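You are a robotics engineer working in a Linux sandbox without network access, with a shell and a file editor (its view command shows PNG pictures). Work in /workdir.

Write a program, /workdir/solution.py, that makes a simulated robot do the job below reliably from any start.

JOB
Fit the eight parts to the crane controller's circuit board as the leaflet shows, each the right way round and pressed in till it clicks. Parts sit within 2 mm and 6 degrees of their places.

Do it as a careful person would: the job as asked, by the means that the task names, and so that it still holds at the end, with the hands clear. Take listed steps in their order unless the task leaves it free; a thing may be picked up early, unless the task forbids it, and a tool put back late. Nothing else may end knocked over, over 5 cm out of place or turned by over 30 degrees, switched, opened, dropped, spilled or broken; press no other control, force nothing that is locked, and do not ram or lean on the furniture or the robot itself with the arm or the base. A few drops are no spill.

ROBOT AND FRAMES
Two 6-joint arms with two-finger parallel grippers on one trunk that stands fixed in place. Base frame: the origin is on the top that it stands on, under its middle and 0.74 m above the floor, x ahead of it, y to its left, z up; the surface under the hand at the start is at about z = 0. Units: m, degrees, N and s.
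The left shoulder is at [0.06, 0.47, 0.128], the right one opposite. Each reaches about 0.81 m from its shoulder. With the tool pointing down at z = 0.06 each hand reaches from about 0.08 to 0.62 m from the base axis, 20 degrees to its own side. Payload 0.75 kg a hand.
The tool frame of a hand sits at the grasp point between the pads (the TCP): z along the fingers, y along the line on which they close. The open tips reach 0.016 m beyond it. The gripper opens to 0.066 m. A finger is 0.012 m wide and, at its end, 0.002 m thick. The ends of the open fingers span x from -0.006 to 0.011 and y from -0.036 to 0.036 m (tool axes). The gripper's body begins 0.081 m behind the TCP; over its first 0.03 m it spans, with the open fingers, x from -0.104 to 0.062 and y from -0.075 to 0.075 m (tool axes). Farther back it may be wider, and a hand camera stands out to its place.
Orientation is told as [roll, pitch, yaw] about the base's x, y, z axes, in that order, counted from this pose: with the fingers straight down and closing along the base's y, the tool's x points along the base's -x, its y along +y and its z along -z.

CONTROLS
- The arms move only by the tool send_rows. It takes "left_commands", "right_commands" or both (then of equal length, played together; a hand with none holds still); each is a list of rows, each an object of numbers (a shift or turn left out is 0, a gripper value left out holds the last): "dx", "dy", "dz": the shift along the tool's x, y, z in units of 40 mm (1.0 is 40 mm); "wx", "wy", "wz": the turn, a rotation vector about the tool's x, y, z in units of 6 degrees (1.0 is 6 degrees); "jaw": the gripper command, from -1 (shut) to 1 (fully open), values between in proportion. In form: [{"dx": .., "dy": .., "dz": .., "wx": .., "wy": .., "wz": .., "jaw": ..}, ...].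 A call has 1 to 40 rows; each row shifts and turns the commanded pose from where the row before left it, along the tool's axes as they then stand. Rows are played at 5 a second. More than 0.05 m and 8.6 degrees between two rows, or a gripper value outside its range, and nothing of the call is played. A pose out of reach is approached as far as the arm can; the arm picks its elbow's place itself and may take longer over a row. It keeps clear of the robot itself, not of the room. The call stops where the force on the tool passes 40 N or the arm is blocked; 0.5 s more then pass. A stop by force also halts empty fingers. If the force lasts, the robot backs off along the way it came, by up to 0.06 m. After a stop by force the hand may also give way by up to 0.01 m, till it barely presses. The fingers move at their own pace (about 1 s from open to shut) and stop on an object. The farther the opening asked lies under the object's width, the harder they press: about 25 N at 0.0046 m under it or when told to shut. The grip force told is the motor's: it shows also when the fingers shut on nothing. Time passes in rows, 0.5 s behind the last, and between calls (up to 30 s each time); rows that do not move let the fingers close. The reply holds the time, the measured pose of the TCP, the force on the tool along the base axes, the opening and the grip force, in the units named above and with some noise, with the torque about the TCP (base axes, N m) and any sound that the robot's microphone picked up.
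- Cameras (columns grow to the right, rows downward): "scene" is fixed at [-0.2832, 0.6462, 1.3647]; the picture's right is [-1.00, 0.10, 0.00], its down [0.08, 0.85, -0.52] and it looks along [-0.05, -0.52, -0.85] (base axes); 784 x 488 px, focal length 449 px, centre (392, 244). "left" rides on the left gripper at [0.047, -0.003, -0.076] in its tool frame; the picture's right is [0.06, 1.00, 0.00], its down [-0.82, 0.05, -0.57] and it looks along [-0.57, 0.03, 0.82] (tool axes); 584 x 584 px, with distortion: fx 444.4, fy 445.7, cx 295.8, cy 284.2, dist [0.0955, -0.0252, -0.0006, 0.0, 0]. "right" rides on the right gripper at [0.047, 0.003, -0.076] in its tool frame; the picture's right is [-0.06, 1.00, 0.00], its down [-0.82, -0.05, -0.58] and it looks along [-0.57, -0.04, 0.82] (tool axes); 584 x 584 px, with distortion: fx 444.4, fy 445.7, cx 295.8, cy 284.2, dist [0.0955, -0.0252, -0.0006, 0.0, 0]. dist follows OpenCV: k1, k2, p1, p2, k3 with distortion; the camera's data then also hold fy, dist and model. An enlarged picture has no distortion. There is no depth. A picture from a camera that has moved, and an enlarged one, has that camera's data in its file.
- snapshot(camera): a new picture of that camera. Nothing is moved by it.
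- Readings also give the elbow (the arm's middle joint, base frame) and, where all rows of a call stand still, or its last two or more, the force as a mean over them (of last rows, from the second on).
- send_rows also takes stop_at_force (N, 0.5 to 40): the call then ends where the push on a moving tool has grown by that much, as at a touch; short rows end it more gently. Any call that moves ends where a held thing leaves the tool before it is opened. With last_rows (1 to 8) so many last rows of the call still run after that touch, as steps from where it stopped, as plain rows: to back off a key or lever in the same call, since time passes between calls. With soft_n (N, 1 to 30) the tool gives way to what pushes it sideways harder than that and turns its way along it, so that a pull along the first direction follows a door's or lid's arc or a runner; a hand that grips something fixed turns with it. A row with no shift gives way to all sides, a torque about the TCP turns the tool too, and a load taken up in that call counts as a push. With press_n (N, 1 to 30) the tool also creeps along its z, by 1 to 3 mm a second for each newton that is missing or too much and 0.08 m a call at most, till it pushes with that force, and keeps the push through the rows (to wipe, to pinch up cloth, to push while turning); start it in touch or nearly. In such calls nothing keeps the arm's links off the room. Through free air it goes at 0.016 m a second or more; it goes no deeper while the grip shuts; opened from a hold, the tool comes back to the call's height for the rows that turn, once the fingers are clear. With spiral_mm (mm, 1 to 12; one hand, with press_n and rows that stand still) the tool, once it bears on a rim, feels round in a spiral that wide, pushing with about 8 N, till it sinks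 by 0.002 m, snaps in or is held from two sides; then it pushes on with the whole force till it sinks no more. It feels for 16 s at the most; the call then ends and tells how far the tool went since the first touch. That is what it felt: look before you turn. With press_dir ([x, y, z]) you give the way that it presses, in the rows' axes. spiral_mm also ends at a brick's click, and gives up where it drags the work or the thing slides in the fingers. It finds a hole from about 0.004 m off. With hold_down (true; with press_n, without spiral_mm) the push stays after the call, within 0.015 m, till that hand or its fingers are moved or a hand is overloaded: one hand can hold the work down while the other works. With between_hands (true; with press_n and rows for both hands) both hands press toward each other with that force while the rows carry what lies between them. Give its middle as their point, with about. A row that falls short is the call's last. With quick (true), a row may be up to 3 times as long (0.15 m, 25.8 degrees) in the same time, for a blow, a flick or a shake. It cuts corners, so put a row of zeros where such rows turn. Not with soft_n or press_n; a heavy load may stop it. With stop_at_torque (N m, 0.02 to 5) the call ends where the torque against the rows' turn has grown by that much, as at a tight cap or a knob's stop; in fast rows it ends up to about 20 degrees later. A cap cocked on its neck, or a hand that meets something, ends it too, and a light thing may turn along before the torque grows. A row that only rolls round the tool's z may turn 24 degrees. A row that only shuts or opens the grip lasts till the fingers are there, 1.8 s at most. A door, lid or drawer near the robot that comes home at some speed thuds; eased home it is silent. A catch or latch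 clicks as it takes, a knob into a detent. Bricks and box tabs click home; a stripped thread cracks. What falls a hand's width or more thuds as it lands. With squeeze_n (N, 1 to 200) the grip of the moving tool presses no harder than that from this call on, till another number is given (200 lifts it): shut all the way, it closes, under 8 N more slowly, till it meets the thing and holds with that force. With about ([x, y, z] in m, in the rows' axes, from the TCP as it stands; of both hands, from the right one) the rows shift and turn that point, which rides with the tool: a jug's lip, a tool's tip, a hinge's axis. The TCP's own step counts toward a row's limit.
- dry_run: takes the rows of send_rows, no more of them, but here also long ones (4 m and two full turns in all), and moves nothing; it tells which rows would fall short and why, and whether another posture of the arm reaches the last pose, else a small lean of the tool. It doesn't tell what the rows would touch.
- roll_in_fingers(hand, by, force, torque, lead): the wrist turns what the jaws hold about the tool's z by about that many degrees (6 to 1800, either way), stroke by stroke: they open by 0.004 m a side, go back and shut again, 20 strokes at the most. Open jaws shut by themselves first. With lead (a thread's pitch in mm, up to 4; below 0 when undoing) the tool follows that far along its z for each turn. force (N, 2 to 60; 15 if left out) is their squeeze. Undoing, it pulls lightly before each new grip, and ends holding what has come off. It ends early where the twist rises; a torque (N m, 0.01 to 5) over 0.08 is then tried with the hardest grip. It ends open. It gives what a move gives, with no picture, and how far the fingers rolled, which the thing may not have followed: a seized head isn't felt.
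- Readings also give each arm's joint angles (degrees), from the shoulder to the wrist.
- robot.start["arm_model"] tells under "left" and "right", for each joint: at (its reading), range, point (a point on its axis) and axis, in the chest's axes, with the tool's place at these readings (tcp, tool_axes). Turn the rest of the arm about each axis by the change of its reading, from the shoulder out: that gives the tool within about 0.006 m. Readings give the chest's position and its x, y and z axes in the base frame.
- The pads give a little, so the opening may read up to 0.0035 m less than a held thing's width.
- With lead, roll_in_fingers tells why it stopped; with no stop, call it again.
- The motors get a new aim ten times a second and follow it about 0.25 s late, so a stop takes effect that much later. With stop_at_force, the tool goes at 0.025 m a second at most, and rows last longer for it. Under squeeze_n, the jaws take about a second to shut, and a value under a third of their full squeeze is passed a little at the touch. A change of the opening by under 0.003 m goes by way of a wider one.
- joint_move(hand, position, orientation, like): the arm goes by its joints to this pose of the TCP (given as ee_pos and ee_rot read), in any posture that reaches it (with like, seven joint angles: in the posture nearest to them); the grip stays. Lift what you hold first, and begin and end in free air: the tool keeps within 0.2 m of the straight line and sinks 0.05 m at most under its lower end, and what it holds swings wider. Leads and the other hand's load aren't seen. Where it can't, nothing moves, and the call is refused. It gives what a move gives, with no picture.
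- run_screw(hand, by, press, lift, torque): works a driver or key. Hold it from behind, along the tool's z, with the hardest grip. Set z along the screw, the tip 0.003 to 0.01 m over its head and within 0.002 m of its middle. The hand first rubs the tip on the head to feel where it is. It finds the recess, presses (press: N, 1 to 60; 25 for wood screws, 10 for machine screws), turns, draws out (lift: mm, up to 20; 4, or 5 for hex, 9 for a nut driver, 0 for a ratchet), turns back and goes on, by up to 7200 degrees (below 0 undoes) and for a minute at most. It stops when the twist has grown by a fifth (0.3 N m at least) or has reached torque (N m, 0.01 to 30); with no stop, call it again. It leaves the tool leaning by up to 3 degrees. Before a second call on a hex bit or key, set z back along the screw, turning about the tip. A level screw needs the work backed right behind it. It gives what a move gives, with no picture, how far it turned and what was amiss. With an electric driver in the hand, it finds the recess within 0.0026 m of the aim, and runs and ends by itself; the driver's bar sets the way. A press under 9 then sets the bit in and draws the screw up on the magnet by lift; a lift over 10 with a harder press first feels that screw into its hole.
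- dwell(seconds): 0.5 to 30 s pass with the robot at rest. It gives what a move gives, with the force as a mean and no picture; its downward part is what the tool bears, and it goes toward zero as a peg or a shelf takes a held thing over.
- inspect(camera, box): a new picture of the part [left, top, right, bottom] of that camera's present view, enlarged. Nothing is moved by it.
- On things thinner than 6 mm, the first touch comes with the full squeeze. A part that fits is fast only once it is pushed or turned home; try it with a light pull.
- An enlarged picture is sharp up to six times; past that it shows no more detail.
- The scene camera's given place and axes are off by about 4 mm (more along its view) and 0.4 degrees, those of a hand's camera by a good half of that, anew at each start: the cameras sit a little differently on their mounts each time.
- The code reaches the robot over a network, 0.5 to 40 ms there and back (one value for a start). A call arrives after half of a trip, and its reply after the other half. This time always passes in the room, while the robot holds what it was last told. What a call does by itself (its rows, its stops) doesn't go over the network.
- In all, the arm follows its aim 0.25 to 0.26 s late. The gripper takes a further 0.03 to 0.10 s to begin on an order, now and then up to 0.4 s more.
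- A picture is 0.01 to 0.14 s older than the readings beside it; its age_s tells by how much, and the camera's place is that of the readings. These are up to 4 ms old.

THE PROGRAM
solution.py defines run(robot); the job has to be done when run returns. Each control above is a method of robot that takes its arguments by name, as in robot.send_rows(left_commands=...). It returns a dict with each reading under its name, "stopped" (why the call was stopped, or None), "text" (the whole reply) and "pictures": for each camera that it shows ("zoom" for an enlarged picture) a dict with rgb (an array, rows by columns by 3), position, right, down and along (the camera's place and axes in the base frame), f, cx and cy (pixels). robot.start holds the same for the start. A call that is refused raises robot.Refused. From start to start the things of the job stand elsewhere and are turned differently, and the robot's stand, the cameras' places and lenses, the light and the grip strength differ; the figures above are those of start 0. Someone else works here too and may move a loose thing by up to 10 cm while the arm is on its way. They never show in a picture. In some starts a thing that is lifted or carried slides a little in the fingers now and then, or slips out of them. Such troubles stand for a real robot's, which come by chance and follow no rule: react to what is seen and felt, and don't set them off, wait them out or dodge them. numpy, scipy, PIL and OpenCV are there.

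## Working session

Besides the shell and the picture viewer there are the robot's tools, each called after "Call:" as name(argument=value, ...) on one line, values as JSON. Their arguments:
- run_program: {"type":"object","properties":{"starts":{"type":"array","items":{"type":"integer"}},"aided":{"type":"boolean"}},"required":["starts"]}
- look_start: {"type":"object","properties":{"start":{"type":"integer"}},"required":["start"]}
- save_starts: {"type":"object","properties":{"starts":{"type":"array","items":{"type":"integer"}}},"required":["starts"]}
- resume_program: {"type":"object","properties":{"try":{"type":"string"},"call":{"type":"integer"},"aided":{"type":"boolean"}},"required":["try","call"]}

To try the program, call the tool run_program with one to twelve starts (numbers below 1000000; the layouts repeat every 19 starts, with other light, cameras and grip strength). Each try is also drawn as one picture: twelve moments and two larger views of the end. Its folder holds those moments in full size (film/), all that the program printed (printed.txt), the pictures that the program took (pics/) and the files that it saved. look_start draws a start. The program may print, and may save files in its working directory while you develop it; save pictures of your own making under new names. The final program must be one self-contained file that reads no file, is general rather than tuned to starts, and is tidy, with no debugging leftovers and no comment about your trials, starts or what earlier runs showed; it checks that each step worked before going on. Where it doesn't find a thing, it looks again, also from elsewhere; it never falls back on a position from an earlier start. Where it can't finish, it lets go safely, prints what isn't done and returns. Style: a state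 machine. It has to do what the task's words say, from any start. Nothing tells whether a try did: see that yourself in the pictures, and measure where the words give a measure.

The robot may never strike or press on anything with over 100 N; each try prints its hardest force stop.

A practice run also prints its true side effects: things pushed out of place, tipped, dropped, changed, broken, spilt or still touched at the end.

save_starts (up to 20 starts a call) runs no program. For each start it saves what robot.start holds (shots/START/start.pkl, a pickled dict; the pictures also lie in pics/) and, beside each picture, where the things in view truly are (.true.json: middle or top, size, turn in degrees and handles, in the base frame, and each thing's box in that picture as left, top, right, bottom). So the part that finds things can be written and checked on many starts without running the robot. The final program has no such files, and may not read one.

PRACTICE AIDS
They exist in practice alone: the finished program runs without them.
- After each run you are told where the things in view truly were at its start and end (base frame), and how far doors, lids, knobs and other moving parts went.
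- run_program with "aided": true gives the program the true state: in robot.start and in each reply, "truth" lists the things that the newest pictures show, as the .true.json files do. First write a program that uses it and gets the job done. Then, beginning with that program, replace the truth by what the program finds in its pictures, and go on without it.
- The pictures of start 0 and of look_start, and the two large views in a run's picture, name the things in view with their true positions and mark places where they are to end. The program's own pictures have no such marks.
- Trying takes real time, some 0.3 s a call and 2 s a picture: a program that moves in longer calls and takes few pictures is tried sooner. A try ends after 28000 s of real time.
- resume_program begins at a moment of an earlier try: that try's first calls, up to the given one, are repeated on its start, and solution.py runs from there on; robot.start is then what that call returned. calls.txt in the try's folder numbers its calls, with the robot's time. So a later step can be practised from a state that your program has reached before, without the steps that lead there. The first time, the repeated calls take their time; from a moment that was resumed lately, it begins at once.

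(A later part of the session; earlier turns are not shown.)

```bash
cd /workdir && cat src/f_room.py src/g_plan.py
```

```text
# ---------------------------------------------------------------- what is in the way

WOOD = box(0, 12, 500, 250, -BOARD_HEIGHT, WOOD_HEIGHT - BOARD_HEIGHT, "wood")[0]
CLEATS = ([box(a * 76, b * 68, 28, 13, -11, -5.5, "wood")[0] for a in (-1, 1) for b in (-1, 1)]
          + [box(a * 105, 0, 13, 28, -11, -5.5, "wood")[0] for a in (-1, 1)])
# The leaflet's frame lies under the middle of its foot, x the way it leans.
LEAFLET = np.array([(x + back, y, z) for x, z in ((0, 0), (189.5, 265)) for back in (0, 4)
                    for y in (-210, 210)])
STANDS = [cylinder(0, 0, 112, 0, 450, "robot")[0]] + [
    cylinder(60, y, diameter, 0, height, "robot")[0]
    for y in (-470, 470) for diameter, height in ((210, 22), (130, 180))]


def lattice(low, high, pitch):
    """Points on the faces of a box."""
    axes = [np.linspace(a, b, int((b - a) / pitch) + 2) for a, b in zip(low, high)]
    points = np.array(list(itertools.product(*axes)))
    return points[((points == low) | (points == high)).any(1)]


GRIPPER_BODY = np.vstack([
    lattice((-30, -75, -100), (30, 75, -70), 25), lattice((30, -24, -95), (62, 24, -70), 20),
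    lattice((-112, -25, -140), (-30, 25, -97), 28), lattice((-35, -35, -235), (35, 35, -100), 45)])


def gripper_points(width):
    """Points on the gripper in the tool frame, and how much room each wants."""
    points = []
    for z in (16, 13, 10, 6, 2, -3, -8, -14, -22, -30, -38, -52):
        left, right, inner, outer = (np.interp(-z, -FINGER[:, 0], FINGER[:, k]) for k in range(1, 5))
        points += [(x, side * (width / 2 + y), z) for side in (-1, 1) for y in (inner, outer)
                   for x in (left, (left + right) / 2, right)]
    points = np.vstack([points, GRIPPER_BODY])
    return points, np.interp(-points[:, 2], [-16, 30, 70, 200], [1.0, 3.0, 5.0, 12.0])


class Block:
    """A convex obstacle."""

    def __init__(self, corners):
        self.corners, self.planes = corners, planes_of(corners)
        self.low, self.high = corners.min(0), corners.max(0)

    def distance(self, points):
        return (points @ self.planes[:, :3].T + self.planes[:, 3]).max(-1)


class Thing:
    """A loose part, or a patch of colour that may be one. Its pose is None till it is examined."""

    def __init__(self, kind, point, merit=1.0, m=None):
        self.kind, self.point, self.merit, self.pose = kind, point, merit, m

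    def settle(self, m):
        self.pose, self.point = m, carry(m, self.kind.centre)

    def block(self):
        if self.pose is not None:
            return Block(carry(self.pose, self.kind.hull))
        return Block(cylinder(*self.point[:2], 1.8 * self.kind.radius, 0, self.point[2] + 16, "")[0])


class Room:
    """All that is known of the table."""

    def __init__(self):
        self.board, self.leaflet, self.cloths = None, None, []
        self.slots, self.things = leaflet_steps(), []
        self.refresh()

    def refresh(self):
        """Rebuilds the models after the board, the leaflet, a cloth or a slot has changed."""
        fitted = [(carry(slot.seat, corners), material) for slot in self.slots if slot.filled
                  for corners, material in slot.kind.solids]
        self.board_shape = Shape(BOARD_SOLIDS + fitted, 2.5)
        self.fixed = [Block(corners) for corners in STANDS + self.cloths]
        if self.leaflet is not None:
            self.fixed.append(Block(carry(self.leaflet, LEAFLET)))
        if self.board is not None:
            kit = [WOOD, box(0, 0, 196, 124, -11, -8, "")[0], box(0, 0, 180, 110, -9, 0, "")[0],
                   box(2, 1, 160, 88, 0, SOCKET_HEIGHT, "")[0], cylinder(38, -26, 7, 0, 18, "")[0]]
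            self.fixed += [Block(carry(self.board, corners)) for corners in kit + CLEATS]
            self.fixed += [Block(carry(self.board @ slot.seat, slot.kind.hull))
                           for slot in self.slots if slot.filled]

    def blocks(self, without=None):
        return self.fixed + [thing.block() for thing in self.things if thing is not without]

    def distance(self, points, blocks, limit=30.0):
        """How far the points are from the table and the blocks, up to a limit."""
        flat = points.reshape(-1, 3)
        out = np.minimum(flat[:, 2], limit)
        low, high = flat.min(0, initial=1e9), flat.max(0, initial=-1e9)
        for block in blocks:
            if (low < block.high + limit).all() and (high > block.low - limit).all():
                near = np.flatnonzero(((flat > block.low - limit) & (flat < block.high + limit)).all(1))
                out[near] = np.minimum(out[near], block.distance(flat[near]))
        return out.reshape(points.shape[:-1])

    def clearance(self, tools, width, blocks, load=None):
        """The room to spare round the gripper, and round a load's corners, at these poses."""
        points, wanted = gripper_points(width)
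        if load is not None:
            points, wanted = np.vstack([points, load]), np.r_[wanted, np.ones(len(load))]
        placed = points @ np.swapaxes(tools[..., :3, :3], -1, -2) + tools[..., None, :3, 3]
        return (self.distance(placed, blocks) - wanted).min(-1)

    def over_wood(self, points):
        """How far inside the wood's edge the points lie, seen from above."""
        local = carry(inv(self.board), points)
        return np.minimum(250 - np.abs(local[..., 0]), 125 - np.abs(local[..., 1] - 12))

    def over_board(self, points):
        local = carry(inv(self.board), points)
        return np.minimum(90 - np.abs(local[..., 0]), 55 - np.abs(local[..., 1]))

    def ground(self, points):
        return np.where(self.over_board(points) > 0, BOARD_HEIGHT,
                        np.where(self.over_wood(points) > 0, WOOD_HEIGHT, 0.0))

    def hovering(self, kind, m):
        """How far above the ground a part in this pose would be."""
        points = carry(m, kind.hull)
        under = [self.ground(points + np.r_[move, 0]) for move in ring(4) * 4]
        gaps = (points[:, 2] - np.array([self.ground(points)] + under)).min(1)
        return gaps[np.abs(gaps).argmin()]

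    def in_sight(self, eyes, point, blocks):
        spots = point + unit(eyes - point)[..., None, :] * np.arange(22, 150, 8)[:, None]
        return self.distance(spots, blocks).min(-1)


def find_leaflet(pictures, board):
    """The leaflet's pose, from its bright foot and sides. None if the pictures don't show it."""
    lean = unit(LEAFLET[-3] - LEAFLET[1]) * [1, 0, 1]
    foot = [(y * Y, lean) for y in np.linspace(-200, 200, 41)]
    sides = [(s * 210 * Y + k * lean, -s * Y) for s in (-1, 1) for k in np.linspace(8, 120, 12)]
    edge, inward = (np.array(column) for column in zip(*foot + sides))
    probes = np.array([edge + 3 * inward, edge - 3 * inward])
    greys = [p.blurred(1.0).mean(2) * p.free * (to_hsv(p.blurred(1.0))[..., 1] < 0.24) for p in pictures]

    def merits(poses):
        spots = probes[:, None] @ np.swapaxes(poses[:, :3, :3], 1, 2) + poses[:, None, :3, 3]
        total = np.zeros(len(poses))
        for picture, grey in zip(pictures, greys):
            inside, outside = (sample(grey, picture.pixel(s).round(), cv2.BORDER_CONSTANT) for s in spots)
            step = np.clip((inside - outside) / (inside + 10), -0.15, 0.15)
            total += (step * (outside > 25) * (inside > 100)).sum(1)
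        return total

    best = pose(board[:3, :3] @ spin(90 * Z), carry(board, 195 * Y) * [1, 1, 0])
    for xs, ys, yaws in ((np.arange(-54, 55, 3), np.arange(-120, 121, 20), np.arange(-9, 10, 1.5)),
                         (np.arange(-4, 5, 1), np.arange(-24, 25, 3), np.arange(-1.5, 2, 0.5))):
        grid = np.array(list(itertools.product(xs, ys, [0], yaws)))
        poses = best @ pose(spin(np.outer(grid[:, 3], Z)), grid[:, :3])
        merit = merits(poses)
        best = poses[merit.argmax()]
    return best if merit.max() > 3 else None


def find_cloths(pictures, room):
    """Heaps standing on the parts of the table that look like cloth from wherever they are seen."""
    pitch = 6.0
    grid = np.dstack(np.meshgrid(np.arange(0, 640, pitch), np.arange(-700, 700, pitch)))
    points = np.dstack([grid, np.full(grid.shape[:2], 12.0)])
    cloth, bare = np.zeros(grid.shape[:2]), np.zeros(grid.shape[:2])
    for picture in pictures:
        uv = picture.pixel(points)
        teal = sample(picture.unlike("cloth"), uv) < 0.5
        teal = cv2.morphologyEx(teal.astype(np.uint8), cv2.MORPH_CLOSE, np.ones((5, 5))) > 0
        cloth, bare = cloth + (teal & picture.shows(uv)), bare + (~teal & picture.shows(uv))
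    mask = ((cloth > 0) & (bare == 0) & (room.over_board(points) < -30)).astype(np.uint8)
    count, labels = cv2.connectedComponents(cv2.morphologyEx(mask, cv2.MORPH_OPEN, np.ones((3, 3))))
    heaps = []
    for label in range(1, count):
        foot = grid[labels == label]
        if len(foot) > 60:
            inward = foot.mean(0) - foot
            top = foot + unit(inward) * np.minimum(45, 0.8 * norm(inward, axis=1))[:, None]
            corners = np.vstack([np.c_[xy, np.full(len(xy), z)] for xy, z in ((foot, 0), (foot, 25), (top, 135))])
            heaps.append(corners[ConvexHull(corners).vertices])
    return heaps


def blobs(share, sigma):
    """How much a map looks like a spot of this size at each place. Lines count for nothing."""
    slopes = np.gradient(cv2.GaussianBlur(share, (0, 0), sigma))
    (a, b), (_, c) = (np.gradient(slope) for slope in slopes)
    return np.maximum(-(a + c) - np.hypot(a - c, 2 * b), 0) * sigma ** 2 * 1.5


def find_things(pictures, room):
    """What may be loose parts, the likeliest first: spots of their colours that all views agree on."""
    pitch = 2.5
    grid = np.dstack(np.meshgrid(np.arange(-90, 580, pitch), np.arange(-500, 440, pitch), [0.0]))
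    grid[..., 2] = room.ground(grid) + 11
    known = [corners for corners, _ in room.board_shape.solids[2:]] + CLEATS
    known = [carry(room.board, corners) for corners in known] + STANDS
    tints = [kind.colour for kind in KINDS] + ["board", "cloth"]
    shares, views = np.zeros((len(tints),) + grid.shape[:2]), np.zeros(grid.shape[:2])
    for picture in pictures:
        picture, uv = picture.without(known, 1.5), picture.pixel(grid)
        costs = np.array([picture.unlike(tint) for tint in tints])
        weight = picture.shows(uv) * np.minimum(300 / norm(grid - picture.camera[:3, 3], axis=-1), 1) ** 4
        views += weight
        for share, mask in zip(shares, (costs < 0.5) & (costs == costs.min(0))):
            share += weight * sample(cv2.GaussianBlur(mask.astype(np.float32), (0, 0), 1.5), uv)
    shares /= views + 0.25
    allowed = room.distance(grid, [Block(corners) for corners in STANDS]) > 2
    if room.leaflet is not None:
        local = carry(inv(room.leaflet), grid)
        allowed &= (local[..., 0] < 6) | (np.abs(local[..., 1]) > 212)
    merits = np.array([blobs(share * allowed, 0.55 * kind.radius / pitch) for kind, share in zip(KINDS, shares)])
    merits[KINDS.index(PLUG)] *= np.where(room.over_board(grid) > -10, 0.2, 1)
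    merits[KINDS.index(DISPLAY)] /= 1 + 25 * cv2.GaussianBlur(shares[-1], (0, 0), 15 / pitch)
    DEBUG.maps = shares, merits, grid, views  #DBG
    things = []
    for dark in (False, True):
        among = merits * np.array([(kind is DISPLAY) == dark for kind in KINDS])[:, None, None]
        while among.max() > 0.008:
            k, row, column = np.unravel_index(among.argmax(), among.shape)
            things.append(Thing(KINDS[k], grid[row, column], among.max()))
            near = norm(grid - grid[row, column], axis=-1) < KINDS[k].radius + 10
            among[:, near] = 0
            merits[:, near] *= 0.1 if things[-1].merit > 0.02 else 0.7
    return sorted(things, key=lambda thing: -thing.merit)


# ---------------------------------------------------------------- planning

BACK = 32.0


def pinch(axis, side, place, tilt=0.0, bite=0.0):
    """Tool poses in a part's frame with the fingertips `bite` beyond a place."""
    closing = side * np.eye(3)[axis]
    rot = np.c_[np.cross(closing, -Z), closing, -Z] @ spin(np.multiply.outer(tilt, Y))
    return pose(rot, place + rot @ (bite * Z - TIP))


def same_poses(kind, m):
    """All the poses in which the part lies just as it does in m."""
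    if kind.twins == 0:
        if np.hypot(m[2, 0], m[2, 1]) > 0.1:
            return m @ pose(spin(heading(m[2, :2]) * Z))[None]
        return m @ pose(spin(np.outer(np.arange(0, 180, 15), Z)))
    return m[None]


def moves_to_stand(up):
    """How many turnings over it takes to stand a part up that has this direction upward."""
    return np.digitize(angle(up, Z), [20, 128])


def come_to_rest(kind, rot, axis):
    """The rotation that a part, let go on the table, rolls into about this axis, and its fall."""
    rots = spin(np.outer(np.arange(-120, 121, 2), axis)) @ rot
    heights = -((kind.hull - kind.weight) @ rots[:, 2].T).min(0)
    k = 60
    while 0 < k < 120 and min(heights[k - 1], heights[k + 1]) < heights[k] - 1e-6:
        k += 1 if heights[k + 1] < heights[k - 1] else -1
    return rots[k], heights[60] - heights[k]


class Plan:
    """An arm takes a part by `grasp` (the tool in the part's frame) and brings it to `goal`."""

    def __init__(self, arm, start, grasp, width, opening, merit):
        self.arm, self.start, self.grasp, self.merit = arm, start, grasp, merit
        self.width, self.opening = width, opening
        self.goal, self.resting, self.fits = None, None, False

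    def to(self, goal, merit, resting=None):
        plan = Plan(self.arm, self.start, self.grasp, self.width, self.opening, self.merit + merit)
        plan.goal, plan.resting, plan.fits = goal, resting, resting is None
        return plan


class Planner:
    """Chooses how to take a part and where to bring it. `daring` is the room it may lack."""

    def __init__(self, room, arms, thing, slot, daring=0.0):
        self.room, self.arms, self.kind, self.slot = room, arms, slot.kind, slot
        self.blocks, self.daring = room.blocks(thing), daring
        self.seatings = {}

    def ease(self, arm, tools):
        """How well an arm gets at these tool poses and away from them; under 0 if it can't."""
        margin = arm.solve(np.array([tools, tools @ shift(-BACK * Z), shift(BACK * Z) @ tools]))[1].min(0)
        across = (tools[:, 1, 3] * arm.pivots[0, 1] < 0) & (tools[:, 0, 3] < 120)
        return np.where((margin > 4) & ~across, np.minimum(margin, 30) / 8, -100)

    def spare(self, tools, width):
        poses = np.array([tools @ shift(-back * Z) for back in (0, 8, 18, BACK)])
        return (self.room.clearance(poses, width, self.blocks) - [[0], [0], [1], [3]]).min(0) + self.daring

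    def picks(self, m, grasps, widths):
        """Plans, as yet without a goal, for those of the grasps that can be made."""
        plans = []
        for start in same_poses(self.kind, m):
            for width in np.unique(widths):
                chosen = grasps[(widths == width) & ((start @ grasps)[:, 2, 2] < -0.45)]
                if len(chosen):
                    wide, narrow = min(width + 15, OPEN), width + 8
                    spares = np.array([self.spare(start @ chosen, wide), self.spare(start @ chosen, narrow)])
                    merits = np.where(spares < 0, -100, np.minimum(spares, 4) - [[0], [2.5]])
                    plans += [Plan(None, start, grasp, width, (wide, narrow)[merit.argmax()], merit.max())
                              for grasp, merit in zip(chosen, merits.T) if merit.max() > -50]
        if not plans:
            return []
        tools = np.array([plan.start @ plan.grasp for plan in plans])
        return [Plan(arm, plan.start, plan.grasp, plan.width, plan.opening, plan.merit + ease)
                for arm in self.arms for plan, ease in zip(plans, self.ease(arm, tools)) if ease > 0]

    def seating(self, plan):
        """The best of the seats that suit the part for this arm and grasp, and its merit."""
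        key = plan.arm.side, plan.grasp.tobytes()
        if key not in self.seatings:
            turns = {0: (0, 90, 180, 270), 1: (0,), 2: (0, 180)}[self.kind.twins]
            seats = self.room.board @ self.slot.seat @ pose(spin(np.outer(turns, Z)))
            tools = seats @ plan.grasp
            view = self.room.over_board(tools[:, :3, 3] + 55 * tools[:, :3, 0])
            spare = self.room.clearance(shift(4 * Z) @ tools, plan.width + 10, self.blocks)
            ease = self.ease(plan.arm, tools)
            merits = 2 * ease + np.clip(view, -20, 20) / 4 - 100 * ((spare < -self.daring) | (ease < 2.2))
            self.seatings[key] = seats[merits.argmax()], merits.max()
        return self.seatings[key]

    def fitting(self, m):
        """The best plan that takes the part straight to its slot, or None."""
        grasps = [(pinch(axis, side, height * Z), width)
                  for axis, width, height in self.kind.grips for side in (-1, 1)]
        plans = [plan.to(*self.seating(plan)) for plan in self.picks(m, *map(np.array, zip(*grasps)))]
        return max((plan for plan in plans if plan.merit > 0), key=lambda plan: plan.merit, default=None)

    def spots(self, near):
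        """Open, level places to put the part down, the handiest first."""
        room, radius = self.room, self.kind.radius
        grid = np.array(list(itertools.product(np.arange(-330, 331, 22.0), np.arange(-200, 131, 22.0), [0])))
        spots = carry(room.board, grid)
        spots[:, 2] = room.ground(spots)
        rim = spots[:, None] + np.c_[ring(12) * (radius + 12), np.zeros(12)]
        level = (room.ground(rim) == spots[:, 2:]).all(1) & (room.over_board(spots) < -radius - 35)
        others = [block for block in self.blocks if block.high[2] > WOOD_HEIGHT + 1]
        free = np.min([block.distance(spots + 4 * Z) for block in others], 0) - radius
        cost = (norm((spots - room.board[:3, 3])[:, :2], axis=1) + 0.3 * norm(spots - near, axis=1)
                - 2.0 * np.minimum(free, 55) + 25 * (spots[:, 2] == 0))
        chosen = []
        for k in np.argsort(cost):
            if level[k] and free[k] > 15 and spots[k, 0] > 110 and all(norm(spots[k] - s) > 40 for s in chosen):
                chosen.append(spots[k])
        return np.array(chosen).reshape(-1, 3)

    def turnings(self, plans):
        """For each plan the best tilt at which to put the part down: merit, tilt, plan, rest."""
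        kind, tilts = self.kind, np.arange(-66, 67, 6.0)
        tools = pose(spin(np.outer(tilts, Y)) @ DOWN)
        out, known = [], {}
        for plan in plans:
            key = plan.grasp.tobytes()
            if key not in known:
                parts = tools @ inv(plan.grasp)
                lowest = (kind.hull @ parts[:, 2, :3].T).min(0) + parts[:, 2, 3]
                spare = self.room.clearance(shift(np.outer(-lowest, Z)) @ tools, plan.width, []) + self.daring
                known[key] = (-1e9, 0, None)
                for k in np.flatnonzero(spare > 0):
                    rests = [come_to_rest(kind, spin(off * Y) @ parts[k, :3, :3], Y) for off in (0, -5, 5)]
                    left = max(moves_to_stand(rot[2]) for rot, _ in rests)
                    shaky = max(kind.apart(rests[0][0], rot) for rot, _ in rests) > 12
                    merit = (min(spare[k], 4) - 30 * left - 12 * shaky - 1.2 * rests[0][1]
                             - abs(tilts[k]) / 15)
                    known[key] = max(known[key], (merit, tilts[k], rests[0][0]), key=lambda t: t[0])
            merit, tilt, rest = known[key]
            if rest is not None:
                slant = angle((plan.start @ plan.grasp)[:3, 2], -Z)
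                out.append((plan.merit + merit - slant / 15, tilt, plan, rest))
        return sorted(out, key=lambda t: -t[0])

    def set_downs(self, plan, tilt, rest, spots):
        """Plans that put the part down on these spots with the tool at this tilt, the best first."""
        kind, yaws = self.kind, spin(np.outer(np.arange(0, 360, 30), Z))
        rots = np.tile(yaws @ spin(tilt * Y) @ DOWN @ plan.grasp[:3, :3].T, (len(spots), 1, 1))
        where, rests = np.repeat(spots, len(yaws), 0), np.tile(yaws @ rest, (len(spots), 1, 1))

        def standing(r):
            return pose(r, where - (r @ kind.weight) * [1, 1, 0] - np.outer((kind.hull @ r[:, 2].T).min(0), Z))

        goals = standing(rots)
        spare = self.spare(goals @ plan.grasp, min(plan.width + 12, OPEN))
        merits = (np.where(spare > 0, np.minimum(spare, 5), -100) + self.ease(plan.arm, goals @ plan.grasp)
                  - 0.25 * (np.arange(len(goals)) // len(yaws)))
        return [plan.to(goals[k], merits[k], standing(rests)[k]) for k in np.argsort(-merits) if merits[k] > -50]

    def laying(self, plan):
        """The best plan that puts down a part that is already in the hand, or None."""
        spots = self.spots(plan.start[:3, 3])[:16]
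        for _, tilt, _, rest in self.turnings([plan]):
            return next(iter(self.set_downs(plan, tilt, rest, spots)), None)
        return None

    def moving(self, m, look_ahead=True, better_only=False):
        """The best plan that puts the part down more nearly upright, or handier. Or None."""
        tilts = np.arange(-180, 180, 7.5)
        grasps = [(grasp, width) for axis, width, across, height in self.kind.holds for side in (-1, 1)
                  for grasp in pinch(axis, side, across * np.eye(3)[1 - axis] + height * Z, tilts, 3.0)]
        grasps += [(grasp, width) for axis, width, height in self.kind.grips for side in (-1, 1)
                   for grasp in pinch(axis, side, height * Z, np.arange(-30, 31, 10.0))]
        options = self.turnings(self.picks(m, *map(np.array, zip(*grasps))))
        spots, now = self.spots(m[:3, 3]), moves_to_stand(m[2, :3])
        for left in range(now + (not better_only)):
            tried = set()
            for _, tilt, plan, rest in options:
                way = plan.arm.side, plan.width, np.sign(tilt), np.sign((plan.start @ plan.grasp)[2, 0])
                if moves_to_stand(rest[2]) != left or way in tried or len(tried) > 5:
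                    continue
                tried.add(way)
                reachable = spots[norm((spots - plan.arm.pivots[1])[:, :2], axis=1) < 640][:12]
                downs = self.set_downs(plan, tilt, rest, reachable) if len(reachable) else []
                if downs and not look_ahead:
                    return downs[0]
                for down in downs[:60 if left == 0 else 6]:
                    if self.fitting(down.resting) if left == 0 else self.moving(down.resting, False, True):
                        return down
        return None


def choose_plan(room, arms, thing, slot):
    for daring in (0.0, 1.5, 4.0):
        planner = Planner(room, arms, thing, slot, daring)
        plan = planner.fitting(thing.pose) or planner.moving(thing.pose)
        if plan:
            return plan
    return None


def route(room, arm, goal, blocks, load=None):
    """Joint angles to go through so as to get to `goal` clear of everything."""
    def raised(q, height):
        tool = arm.forward(q)
        inward = unit((arm.pivots[1] - tool[:3, 3]) * [1, 1, 0])
        for pull in (0, 0.5, 1.2):
            up, margin = arm.solve(shift(height * (Z + pull * inward)) @ tool, q)
            if margin > 0:
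                return up
        return q

    def spare(path):
        legs = [np.linspace(a, b, int(np.abs(b - a).max() / 2.5) + 2) for a, b in zip([arm.q] + path, path)]
        tools = arm.forward(np.vstack(legs))
        from_ends = np.minimum(*(norm(tools[:, :3, 3] - tools[k, :3, 3], axis=1) for k in (0, -1)))
        wanted = np.minimum(0.3 * from_ends, 16)
        return (room.clearance(tools, max(arm.width, arm.asked), blocks, load) - wanted).min()

    paths = [[goal]]
    for height in (35, 80, 140):
        if spare(paths[-1]) > 0:
            return paths[-1]
        above = raised(arm.q, height), raised(goal, height)
        paths.append([above[0], above[1], goal])
    return max(paths, key=spare)


def viewpoint(room, arm, point, bearing, leans, distances, keep_from=()):
    """Joint angles for a look at a point, along a bearing if one is wanted. None if there are none."""
    options = np.array(list(itertools.product(np.arange(0, 360, 20.0) + (bearing or 0), leans, distances)))
    tools, blocks = arm.aimed(point, *options.T, raised=0.1), room.blocks()
    q, margin = arm.solve(tools)
    merit = (np.minimum(margin, 20) / 4 - np.abs(q - arm.q).max(1) / 40
             - np.abs(options[:, 1] - leans[0]) / 5 - np.abs(options[:, 2] - distances[0]) / 20
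             + np.minimum(room.in_sight((tools @ arm.mount)[:, :3, 3], point, blocks), 10))
    if bearing is not None:
        merit -= np.abs(wrap(options[:, 0] - bearing)) / 6
    for other in keep_from:
        merit -= np.maximum(80 - np.abs(wrap(options[:, 0] - other)), 0) / 4
    across = (tools[:, 1, 3] * arm.pivots[0, 1] < 0) & (tools[:, 0, 3] < 120)
    allowed = (margin > 5) & ~across & (room.clearance(tools, OPEN, blocks) > 10)
    return q[np.where(allowed, merit, -1e9).argmax()] if allowed.any() else None
```

```bash
cd /workdir && cat src/h_job.py; cat dev/dbg.py dev/x_run.py dev/show.py dev/data.py
```

```text
# ---------------------------------------------------------------- the job

class Job:
    """The state machine. Each state is a method that returns the next one."""

    def __init__(self, robot):
        self.robot, self.room = robot, Room()
        self.arms = [Arm(robot, side) for side in ("right", "left")]
        self.active, self.parked = self.arms[0], set()
        self.candidates, self.blanks, self.last_seen = [], [], None
        self.scans = self.searches = self.setbacks = self.turns = self.misses = 0
        self.slot = self.thing = self.plan = self.held = self.seat = None

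    # -- getting about

    def move(self, arm, goal, pace=40.0):
        load = None if self.held is None else carry(self.held, self.slot.kind.hull)
        arm.follow(route(self.room, arm, goal, self.room.blocks(), load), pace, rest=1)

    def park(self, arm):
        if arm not in self.parked:
            self.move(arm, arm.solve(pose(DOWN, [200, np.copysign(400, arm.pivots[0, 1]), 250]))[0])
            self.parked.add(arm)

    def travel(self, arm, goal, pace=40.0):
        for other in self.arms:
            if other is not arm:
                self.park(other)
        self.active = arm
        self.parked.discard(arm)
        self.move(arm, goal, pace)

    def go_look(self, arms, point, bearing, leans, distances, keep_from=()):
        """Brings the first of these arms that can do it to look at a point, and returns that arm."""
        for arm in arms:
            q = viewpoint(self.room, arm, point, bearing, leans, distances, keep_from)
            if q is not None:
                arm.asked = OPEN
                self.travel(arm, q)
                return arm
        return None

    def arms_for(self, point):
        return sorted(self.arms, key=lambda arm: norm(point - arm.pivots[1]) - 120 * (arm is self.active))

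    # -- looking

    def sight_board(self, arm, picture, search):
        """Finds the board in a picture and calibrates the arms by it. Tells if it was found."""
        room = self.room
        guesses = ([] if room.board is None else [room.board]) + (board_guesses(picture) if search else [])
        fit = max((Fit(room.board_shape, [picture], guess).by_edges(9, 6, 4, 2, 1) for guess in guesses),
                  key=lambda tried: tried.support)
        DEBUG.note("board", pose=fit.pose, quality=fit.quality, count=fit.count)  #DBG
        if fit.quality < 0.45 or fit.count < 500:
            return False
        arm.note_sighting(picture, fit)
        if room.board is None:
            room.board = pose(spin(heading(fit.pose[:3, 0]) * Z), [*fit.pose[:2, 3], BOARD_HEIGHT])
        room.board = calibrate(self.arms, room.board, False)
        room.refresh()
        return True

    def scan(self, points, turns):
        """Wide pictures of these places, each by the nearer arm, turned so far from straight out."""
        pictures = []
        for point, turn in itertools.product(points, turns):
            arms = sorted(self.arms, key=lambda arm: norm(point - arm.pivots[1]))
            arm = self.go_look(arms, point, heading(point - arms[0].pivots[1]) + turn, (-10, 0, -20), (330, 300))
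            if arm:
                pictures.append(arm.snapshot())
                DEBUG.note("survey", scan=self.scans)  #DBG
        self.scans += 1
        return pictures

    def take_candidates(self, pictures):
        self.candidates = [
            found for found in find_things(pictures, self.room)
            if all(norm(found.point - thing.point) > thing.kind.radius + 6 for thing in self.room.things)]
        for found in self.candidates:
            found.merit *= 0.3 ** sum(norm(found.point - blank) < 25 for blank in self.blanks)
        self.candidates.sort(key=lambda found: -found.merit)
        DEBUG.say("candidates", *["%s %s %.2f" % (t.kind.colour, t.point.round()[:2], t.merit) for t in self.candidates[:10]])  #DBG

    def wanted(self, kinds, examined=False):
        """How many parts of these kinds are neither fitted nor known (nor examined)."""
        return (sum(slot.kind in kinds and not slot.filled for slot in self.room.slots)
                - sum(thing.kind in kinds and (thing.pose is not None or not examined)
                      for thing in self.room.things))

    def sight_held(self, picture):
        """Finds the part between the fingers."""
        arm, kind = self.plan.arm, self.slot.kind
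        if not -4.5 < arm.width - self.plan.width < 2:
            raise Trouble(f"the {kind.name} is not gripped as meant")
        fit = relocate(kind, picture, arm.tool @ self.held, (2, 8, 2, 3, 0.7, 3), arm.tool[:3, :3])
        DEBUG.note("part", kind=kind.name, pose=fit.pose, quality=fit.quality, expected=arm.tool @ self.held, what="held")  #DBG
        DEBUG.say("held", fit.quality, fit.count, step_between(self.held, inv(arm.tool) @ fit.pose))  #DBG
        if fit.quality < 0.28:
            raise Trouble(f"the {kind.name} is not to be seen in the hand")
        self.held = inv(arm.tool) @ fit.pose

    def sight_seat(self, picture, seat):
        """Where a picture, with the part on or over its slot, shows that seat to be."""
        room = self.room
        fit = Fit(room.board_shape, [picture], room.board, (0.3, 0.3, 0.6, 3, 3, 3))
        fit.by_edges(4, 2.5, 1.5, 0.8, 0.5)
        DEBUG.note("hover", pose=fit.pose, quality=fit.quality, count=fit.count, filled=[s.filled for s in room.slots])  #DBG
        DEBUG.say("board", fit.quality, fit.count, step_between(seat, fit.pose @ inv(room.board) @ seat))  #DBG
        if fit.quality < 0.35:
            raise Trouble("the board is not to be seen")
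        return fit.pose @ inv(room.board) @ seat

    def measure(self):
        """Finds, in one picture, the part in the hand and its seat."""
        arm = self.plan.arm
        picture = arm.snapshot()
        self.sight_held(picture)
        self.seat = self.sight_seat(picture.without([carry(arm.tool @ self.held, self.slot.kind.hull)]),
                                    self.plan.goal)

    def off_seat(self):
        """The turn and shift by which the part in the hand is off its seat."""
        return step_between(self.seat, self.plan.arm.tool @ self.held)

    def bear_down(self, arm, clicks):
        """Presses harder step by step till there is a click. Tells if there was one."""
        for _ in range(9):
            done = arm.clicks > clicks
            arm.push(-3.5 * Z)
            DEBUG.say("push", arm.tool[:3, 3], arm.force, arm.reply.get("heard"))  #DBG
            if done or arm.force[2] > 30:
                break
        arm.relax()
        return arm.clicks > clicks

    # -- states

    def start(self):
        for arm in self.arms:
            picture = Picture(self.robot.start["pictures"][arm.side], np.eye(4))
            arm.plain_mount = finger_mount(picture, arm.plain_mount, arm.width)[0]
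        return self.find_board

    def find_board(self):
        for y, bearing in ((-60, 40), (100, 60), (-220, 20), (-60, 120), (100, 120)):
            arm = self.go_look(self.arms[:1], np.array([240.0, y, 25]), bearing, (0,), (330, 300))
            if arm and self.sight_board(arm, arm.snapshot(), True):
                return self.calibrate_arms
        return self.give_up

    def calibrate_arms(self):
        for arm in self.arms:
            out, pictures = heading(self.room.board[:3, 3] - arm.pivots[1]), []
            for turn, lean, distance in ((0, -15, 300), (70, 10, 270), (140, -10, 220), (0, 15, 200),
                                         (-70, 0, 240), (-140, -10, 220)):
                if self.go_look([arm], self.room.board[:3, 3], out + turn, (lean, 0), (distance, 270)):
                    pictures.append(arm.snapshot())
                    self.sight_board(arm, pictures[-1], len(arm.sightings) < 3)
            arm.gains = white_balance(pictures)
            DEBUG.say(arm.side, len(arm.sightings), arm.errors, arm.gains, self.room.board[:3, 3])  #DBG
        return self.survey

    def survey(self):
        room = self.room
        places = [(-90, -130), (-90, 130), (-270, 130), (-270, -130), (90, -130), (90, 130), (270, 130), (270, -130)]
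        pictures = self.scan(carry(room.board, np.c_[places, np.zeros(8)]), [(0, 70, -70, 140)[self.scans % 4]])
        if room.leaflet is None:
            room.leaflet, room.cloths = find_leaflet(pictures, room.board), find_cloths(pictures, room)
            room.refresh()
        self.take_candidates(pictures)
        return self.take_stock

    def search(self):
        """Looks round the place where a part was last seen, and failing that over the whole table."""
        if self.last_seen is None:
            self.searches += 1
            return self.survey if self.searches < 6 else self.give_up
        point, self.last_seen = self.last_seen, None
        self.take_candidates(self.scan([point], (-80, 0, 80)))
        return self.take_stock

    def take_stock(self):
        """Goes on to examine a thing, to search for one, or to fit the next part."""
        room = self.room
        self.slot = next((slot for slot in room.slots if not slot.filled), None)
        if self.slot is None:
            return self.finish
        for thing in list(self.candidates):
            if self.wanted(look_alikes(thing.kind)) > 0 and thing.merit > 0.11 / (1 + self.searches) ** 2:
                room.things.append(thing)
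                self.candidates.remove(thing)
        unknown = [thing for thing in room.things if thing.pose is None]
        if unknown:
            self.thing = min(unknown, key=lambda thing: norm(thing.point - self.active.pivots[1]))
            return self.examine
        if self.last_seen is not None or all(thing.kind is not self.slot.kind for thing in room.things):
            return self.search
        return self.choose

    def examine(self):
        """Tells what a thing is and how it lies, from close by and from two sides or more."""
        thing, arms = self.thing, self.arms_for(self.thing.point)
        kinds = [kind for kind in look_alikes(thing.kind) if self.wanted([kind], True) > 0]
        pictures, bearings, bearing, best = [], [], None, None
        while len(pictures) < 4:
            arm = self.go_look(arms, thing.point, bearing, (15, 5, 25, -10), (170, 200, 150), bearings)
            if arm is None:
                break
            arms = [arm]
            pictures.append(arm.close_up(thing.point, thing.kind.radius + 28))
            bearings.append(heading(pictures[-1].camera[:3, 2]))
            if len(pictures) > 1:
                seen = [recognise(kind, pictures[-3:], thing.point, self.room) for kind in kinds]
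                best = max(filter(None, seen), key=lambda sighting: sighting.merit, default=None)
                DEBUG.sighted(seen, best, thing, self, pictures, kinds)  #DBG
                if best is None or best.quality > 0.4 and best.lead > (28 if len(pictures) == 2 else 12):
                    break
                bearing = heading(best.pose[:3, 1]) + 180 * (len(pictures) % 2)
        if best and best.quality > 0.3 and best.merit > 40:
            thing.kind = best.kind
            thing.settle(shift(-np.clip(self.room.hovering(best.kind, best.pose), -6, 6) * Z) @ best.pose)
        else:
            self.room.things.remove(thing)
            self.blanks.append(thing.point)
            if thing.merit > 0.11:
                self.last_seen, self.candidates = thing.point, []
        return self.take_stock

    def choose(self):
        things = [thing for thing in self.room.things if thing.kind is self.slot.kind]
        self.thing = min(things, key=lambda thing: angle(thing.pose[:3, 2], Z))
        self.plan = choose_plan(self.room, self.arms, self.thing, self.slot)
        self.turns += 1
        if self.turns > 14:
            return self.give_up
        if self.plan is None:
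            raise Trouble(f"there is no way to take the {self.slot.kind.name}")
        DEBUG.planned(self)  #DBG
        DEBUG.checkpoint(self)  #DBG
        return self.pick

    def pick(self):
        plan, arm, thing, kind = self.plan, self.plan.arm, self.thing, self.thing.kind
        arm.asked = plan.opening
        self.travel(arm, arm.solve(plan.start @ plan.grasp @ shift(-BACK * Z))[0])
        fit = relocate(kind, arm.close_up(thing.point, kind.radius + 22), plan.start, (1.5, 1.5, 4, 5, 5, 5))
        moved = step_between(plan.start, fit.pose, kind.centre)
        DEBUG.note("part", kind=kind.name, pose=fit.pose, quality=fit.quality, expected=plan.start, what="pick")  #DBG
        DEBUG.say("relocated", fit.quality, moved)  #DBG
        if fit.quality < 0.33 or norm(moved) > 14:
            raise Trouble(f"the {kind.name} is not where it was")
        goal = fit.pose @ plan.grasp
        for tolerance in (1.3, 1.8, 2.4):
            miss = arm.dip(goal, -BACK * goal[:3, 2], 0.8)[3:] @ goal[:3, :3]
            DEBUG.say("reach", miss, arm.force)  #DBG
            if miss[2] < -6:
                raise Trouble(f"the fingers don't get round the {kind.name}")
            if norm(miss * [1, 0.5, 0.8]) < tolerance:
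                break
        arm.grip(0)
        DEBUG.say("gripped", arm.width, plan.width)  #DBG
        held = inv(arm.tool) @ fit.pose
        self.held = shift(-carry(held, carry(plan.grasp, TIP))[1] * Y) @ held
        self.room.things.remove(thing)
        arm.slide(35 * Z)
        self.sight_held(arm.close_up(carry(arm.tool @ self.held, kind.centre), kind.radius + 14))
        return self.line_up if plan.fits else self.put_down

    def put_down(self):
        plan, arm, kind = self.plan, self.plan.arm, self.slot.kind
        self.travel(arm, arm.solve(shift(30 * Z) @ plan.goal @ inv(self.held))[0], 25.0)
        goal = shift(-4 * Z) @ plan.goal @ inv(self.held)
        miss = arm.dip(goal, 34 * Z, 3.0, False)
        DEBUG.say("down", miss, arm.force)  #DBG
        if miss[5] < 2.5:
            arm.push(-4 * Z)
        arm.relax()
        self.held, self.thing = None, Thing(kind, carry(plan.resting, kind.centre))
        self.room.things.append(self.thing)
        arm.grip(min(plan.width + 12, OPEN))
        arm.slide(BACK * unit(0.3 * Z - arm.tool[:3, 2]))
        return self.take_stock

    def line_up(self):
        """Brings the part over its slot and sees exactly how it hangs there."""
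        plan, arm = self.plan, self.plan.arm
        hover = shift((self.slot.mouth + 10) * Z) @ plan.goal @ inv(self.held)
        self.travel(arm, arm.solve(shift(30 * Z) @ hover)[0], 25.0)
        miss = arm.dip(hover, 30 * Z, 1.5)
        DEBUG.say("hover", miss)  #DBG
        self.measure()
        self.aim, self.misses = np.zeros(3), 0
        return self.insert

    def insert(self):
        """Lowers the part into its slot and presses it home. Tries again if it lands beside it."""
        arm, slot, clicks = self.plan.arm, self.slot, self.plan.arm.clicks
        tool = self.plan.goal @ inv(self.held)
        if (self.misses > 5 or angle(tool[:3, 2], -Z) > 16 or arm.solve(tool, arm.q)[1] < 3
                or self.room.clearance(tool, arm.width, self.room.fixed) < -3):
            raise Trouble(f"the {slot.kind.name} doesn't go in as it is held")
        arm.dip(shift(self.aim + (slot.mouth - 5) * Z) @ self.seat @ inv(self.held), 30 * Z, 0.35, False)
        off = self.off_seat()
        DEBUG.say("dipped", off, arm.force, arm.reply.get("heard"))  #DBG
        if norm(off[3:5]) < 1.6 or off[5] < slot.mouth - 1.8:
            clicked = self.bear_down(arm, clicks)
            self.measure()
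            DEBUG.say("pressed", clicked, self.off_seat())  #DBG
            if clicked or self.off_seat()[5] < 1.2:
                self.clicked = clicked
                return self.let_go
        self.misses += 1
        self.aim[:2] -= 0.6 * np.clip(off[3:5], -2, 2)
        arm.slide((slot.mouth + 8) * Z)
        self.measure()
        return self.insert

    def let_go(self):
        arm, self.held = self.plan.arm, None
        self.last_seen = self.seat[:3, 3]
        arm.grip(self.plan.width + 9)
        arm.slide(36 * Z)
        return self.check

    def check(self):
        """Sees that the part sits in its slot."""
        arm, kind = self.plan.arm, self.slot.kind
        arm.grip(OPEN)
        picture = arm.snapshot()
        self.seat = self.sight_seat(picture.without([carry(self.plan.goal, kind.hull)], 4), self.plan.goal)
        fit = relocate(kind, picture, self.seat, (3, 3, 2, 0.7, 0.7, 3))
        off = step_between(self.seat, fit.pose)
        DEBUG.note("part", kind=kind.name, pose=fit.pose, quality=fit.quality, expected=self.seat, what="check")  #DBG
        DEBUG.say("checked", fit.quality, off, self.clicked, DEBUG.true_near("", self.seat[:3, 3]))  #DBG
        if fit.quality < 0.3 or norm(off[3:5]) > 2.5:
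            raise Trouble(f"the {kind.name} is not in its slot")
        if not self.clicked and self.misses < 8:
            return self.press
        self.slot.filled, self.last_seen = True, None
        self.room.refresh()
        self.searches = self.setbacks = self.turns = 0
        return self.take_stock

    def press(self):
        """Presses on a part that stands in its slot, with the shut fingertips."""
        arm, kind, clicks = self.plan.arm, self.slot.kind, self.plan.arm.clicks
        self.misses = max(self.misses + 1, 7)
        rot = align(arm.tool[:3, 2], -Z) @ arm.tool[:3, :3]
        arm.grip(0)
        arm.dip(pose(rot, carry(self.seat, (kind.top - 3) * Z) - rot @ TIP), 30 * Z, 0.8, False)
        self.clicked = self.bear_down(arm, clicks)
        arm.slide(26 * Z)
        return self.check

    def recover(self):
        """After a setback: puts down what is in the hand, backs off, and forgets how the part lay."""
        arm, room = self.active, self.room
        self.setbacks += 1
        if self.held is not None and arm.width > 5:
            arm.slide(20 * Z)
            plan = Plan(arm, arm.tool @ self.held, inv(self.held), arm.width + 1, arm.width + 12, 0)
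            self.plan = Planner(room, [arm], None, self.slot, 2.0).laying(plan)
            if self.plan and self.setbacks < 12:
                return self.put_down
        if self.held is not None:
            self.held, self.last_seen = None, arm.tool[:3, 3] * [1, 1, 0] + 20 * Z
            arm.grip(max(arm.width + 10, 30))
        elif self.thing in room.things:
            self.thing.pose = None
        if arm.tool[2, 3] < 90:
            arm.slide(40 * unit(Z - arm.tool[:3, 2]))
        if self.setbacks > 9:
            return self.give_up
        return self.find_board if room.board is None else self.take_stock

    def give_up(self):
        print("Not fitted:", ", ".join(slot.kind.name for slot in self.room.slots if not slot.filled))
        return self.finish

    def finish(self):
        for arm in sorted(self.arms, key=lambda arm: arm is not self.active):
            arm.asked = OPEN
            self.park(arm)
        return None


def run(robot):
    job = Job(robot)
    go_through(job, job.start)


def go_through(job, state):
    while state:
        DEBUG.say("--", state.__name__)  #DBG
        try:
            state = state()
        except Trouble as trouble:
            print(trouble)
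            DEBUG.say("TROUBLE", trouble)  #DBG
            state = job.recover if job.setbacks < 14 and state != job.finish else None
import pickle,numpy as np,cv2,time
np.set_printoptions(precision=2,suppress=True,linewidth=200)
tried=[]; moves=[]; pics=[]; on=False; robot=None; notes=[]; calls=0; truth={}; clock=0.0
def slim(r): return {k:v for k,v in r.items() if k not in('pictures','truth')}
class Counted:
    def __init__(s,r): s._r=r; s.start=r.start; s.Refused=r.Refused; take(r.start)
    def __getattr__(s,n):
        f=getattr(s._r,n)
        def g(**k):
            global calls
            calls+=1; r=f(**k); take(r); return r
        return g
def take(r):
    global clock,last_truth
    clock=r.get('time',clock)
    if r.get('pictures') and r.get('truth') is not None: last_truth=r['truth']
last_truth=None
def begin(r):
    global on,robot
    on=True; robot=Counted(r); return robot
def say(*a):
    print('[%d %.0fs]'%(calls,clock),*[('%.2f'%x if isinstance(x,(float,np.floating)) else x) for x in a],file=open('log.txt','a'))
def sent(arm,last,rows,options):
    if on: moves.append(dict(side=arm.side,call=calls,cmd=np.array(last),q=arm.q.copy(),opt=options,n=len(rows),r=slim(arm.reply),lag=arm.lag.copy(),aim=getattr(arm,'aim',None)))
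def picture(arm,data,pic):
    pic.index=len(pics)
    if on: pics.append(dict(side=arm.side,call=calls,data=dict(data,rgb=cv2.imencode('.jpg',data['rgb'][:,:,::-1],[cv2.IMWRITE_JPEG_QUALITY,97,cv2.IMWRITE_JPEG_SAMPLING_FACTOR,cv2.IMWRITE_JPEG_SAMPLING_FACTOR_444])[1]),q=arm.q.copy(),gains=arm.gains,width=arm.width,camera=pic.camera,tool=arm.tool,time=arm.reply['time'],truth=last_truth))
def note(tag,**k):
    if on: notes.append(dict(tag=tag,pic=len(pics)-1,call=calls,**k))
def save():
    pickle.dump(dict(moves=moves,pics=pics,notes=notes,start=slim(robot.start)),open('dbg.pkl','wb'))
def load(run):
    import glob
    d=pickle.load(open(glob.glob(f'/workdir/runs/{run}*/dbg.pkl')[0],'rb'))
    for p in d['pics']: p['data']['rgb']=cv2.imdecode(p['data']['rgb'],1)[:,:,::-1].copy()
    return d
def repic(S,p):
    return S.Picture(p['data'],p['camera'],p.get('gains',1.)).without([S.carry(p['tool'],c) for c in S.finger_solids(p['width'])])
def bgr(pic,gamma=.8,mask=True):
    im=(255*(np.clip(pic.image[:,:,::-1],0,255)/255.)**gamma).astype(np.uint8).copy()
    if mask: im[pic.free==0]=im[pic.free==0]//2+np.uint8([60,0,0])
    return im
def draw(S,shape,pic,m,col=(0,255,255),im=None,gamma=.8):
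    if im is None: im=bgr(pic,gamma)
    for u in S.Edges(shape,pic,m).uv: cv2.circle(im,tuple(np.round(u*16).astype(int)),14,col,-1,cv2.LINE_AA,4)
    return im

def true_near(name,point):
    T=[t for t in last_truth or [] if 'tilt' in t and t['size'][0]<.06]
    if not T: return None
    t=min(T,key=lambda t:np.linalg.norm(np.array(t['centre'])*1000-point))
    return t['name'][:6],np.array(t['centre'])*1000,t['yaw'],t['tilt']
def sighted(seen,best,thing,job,pictures,kinds):
    import S
    note('examine',pics=[p.index for p in pictures[-3:]],point=thing.point,kinds=[k.name for k in kinds],board=job.room.board)
    if best: note('part',kind=best.kind.name,pose=best.pose,quality=best.quality,thing=thing.point,n=0)
    else: note('none',kind=thing.kind.name,thing=thing.point)
    say('seen',[s and (s.kind.name[:6],round(s.merit),round(s.lead),round(float(s.quality),2)) for s in seen],
        best and (S.carry(best.pose,best.kind.centre).round(),round(S.heading(best.pose[:3,0])),round(S.angle(best.pose[:3,2],S.Z)),'low %.1f'%S.carry(best.pose,best.kind.hull)[:,2].min()),'TRUE',true_near('',thing.point))
def planned(job):
    import S
    p=job.plan; say('plan',job.slot.kind.name,p.arm.side,'fits' if p.fits else 'down at %s rest %d'%(p.goal[:3,3].round(),S.angle(p.resting[:3,2],S.Z)),'width',p.width,p.opening,'slant',round(S.angle((p.start@p.grasp)[:3,2],-S.Z)),round(S.angle((p.goal@p.grasp)[:3,2],-S.Z)))
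class P(pickle.Pickler):
    def persistent_id(s,o):
        import S
        if o is robot: return 'robot'
        if isinstance(o,S.Kind): return o.name
class U(pickle.Unpickler):
    def persistent_load(s,i):
        import S
        return robot if i=='robot' else next(k for k in S.KINDS if k.name==i)
def checkpoint(job):
    if on: P(open('job%d.pkl'%calls,'wb')).dump(job)
def restore(path):
    global calls
    import re; calls=int(re.findall(r'job(\d+)',path)[-1]); return U(open(path,'rb')).load()


_run = run
def run(robot):
    try:
        _run(DEBUG.begin(robot))
    finally:
        DEBUG.save()
"""show.py run first last [step] : tiles pictures with their overlays"""
import sys; sys.path.insert(0,'/workdir/dev')
import dbg,S
from S import *
from tile import tile
K={k.name:k for k in KINDS}
d=dbg.load(sys.argv[1]); a,b=int(sys.argv[2]),int(sys.argv[3]); size=int(sys.argv[4]) if len(sys.argv)>4 else 400; ims=[]; lab=[]
for i,p in enumerate(d['pics']):
    if not a<=p['call']<=b: continue
    pic=dbg.repic(S,p); im=dbg.bgr(pic,.8,False); hull=[]
    for n in d['notes']:
        if n['pic']!=i: continue
        if n['tag']=='part': dbg.draw(S,K[n['kind']],pic,n['pose'],im=im); hull=[carry(n['pose'],K[n['kind']].hull)]
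        if n['tag']=='hover':
            room=Room()
            for s,f in zip(room.slots,n['filled']): s.filled=f
            room.refresh(); dbg.draw(S,room.board_shape,pic.without(hull),n['pose'],(255,0,255),im=im)
    ims.append(cv2.resize(im,(size,size),interpolation=cv2.INTER_AREA)); lab.append('%d %s'%(p['call'],p['side'][0]))
cv2.imwrite('/tmp/o.png',tile(ims,min(len(ims),1900//size),lab))
"""the close-up data set"""
import sys; sys.path.insert(0,'/workdir/dev')
import dbg,S,glob,pickle,os
from S import *
K={k.name:k for k in KINDS}
def runs(): return sorted(os.path.basename(r) for r in glob.glob('/workdir/runs/01[34]_*'))
def cases(which=None):
    for r in runs():
        if which and not any(r.endswith('start%d'%w) for w in which): continue
        d=dbg.load(r); room=Room(); n=next(n for n in d['notes'] if n['tag']=='room')
        room.board,room.leaflet,room.cloths=n['board'],n['leaflet'],n['cloths']; room.refresh()
        for n in d['notes']:
            if n['tag']=='views':
                kind=K[n['true']['name']]
                yield dict(id=r[9:]+n['name'][:3]+n['name'][-1],kind=kind,room=room,pics=[dbg.repic(S,d['pics'][i]) for i in n['pics']],point=n['point'],true=n['true'])

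def crop(pic,point,radius):
    u=pic.pixel(point); r=radius*pic.scale(point); lo=np.maximum(u-r,0).astype(int); hi=(u+r).astype(int)
    pic.image=pic.image[lo[1]:hi[1],lo[0]:hi[0]].copy(); pic.free=pic.free[lo[1]:hi[1],lo[0]:hi[0]].copy(); pic.middle=pic.middle-lo; pic.maps={}
    pic.free[[0,-1]]=0; pic.free[:,[0,-1]]=0
    return pic
```

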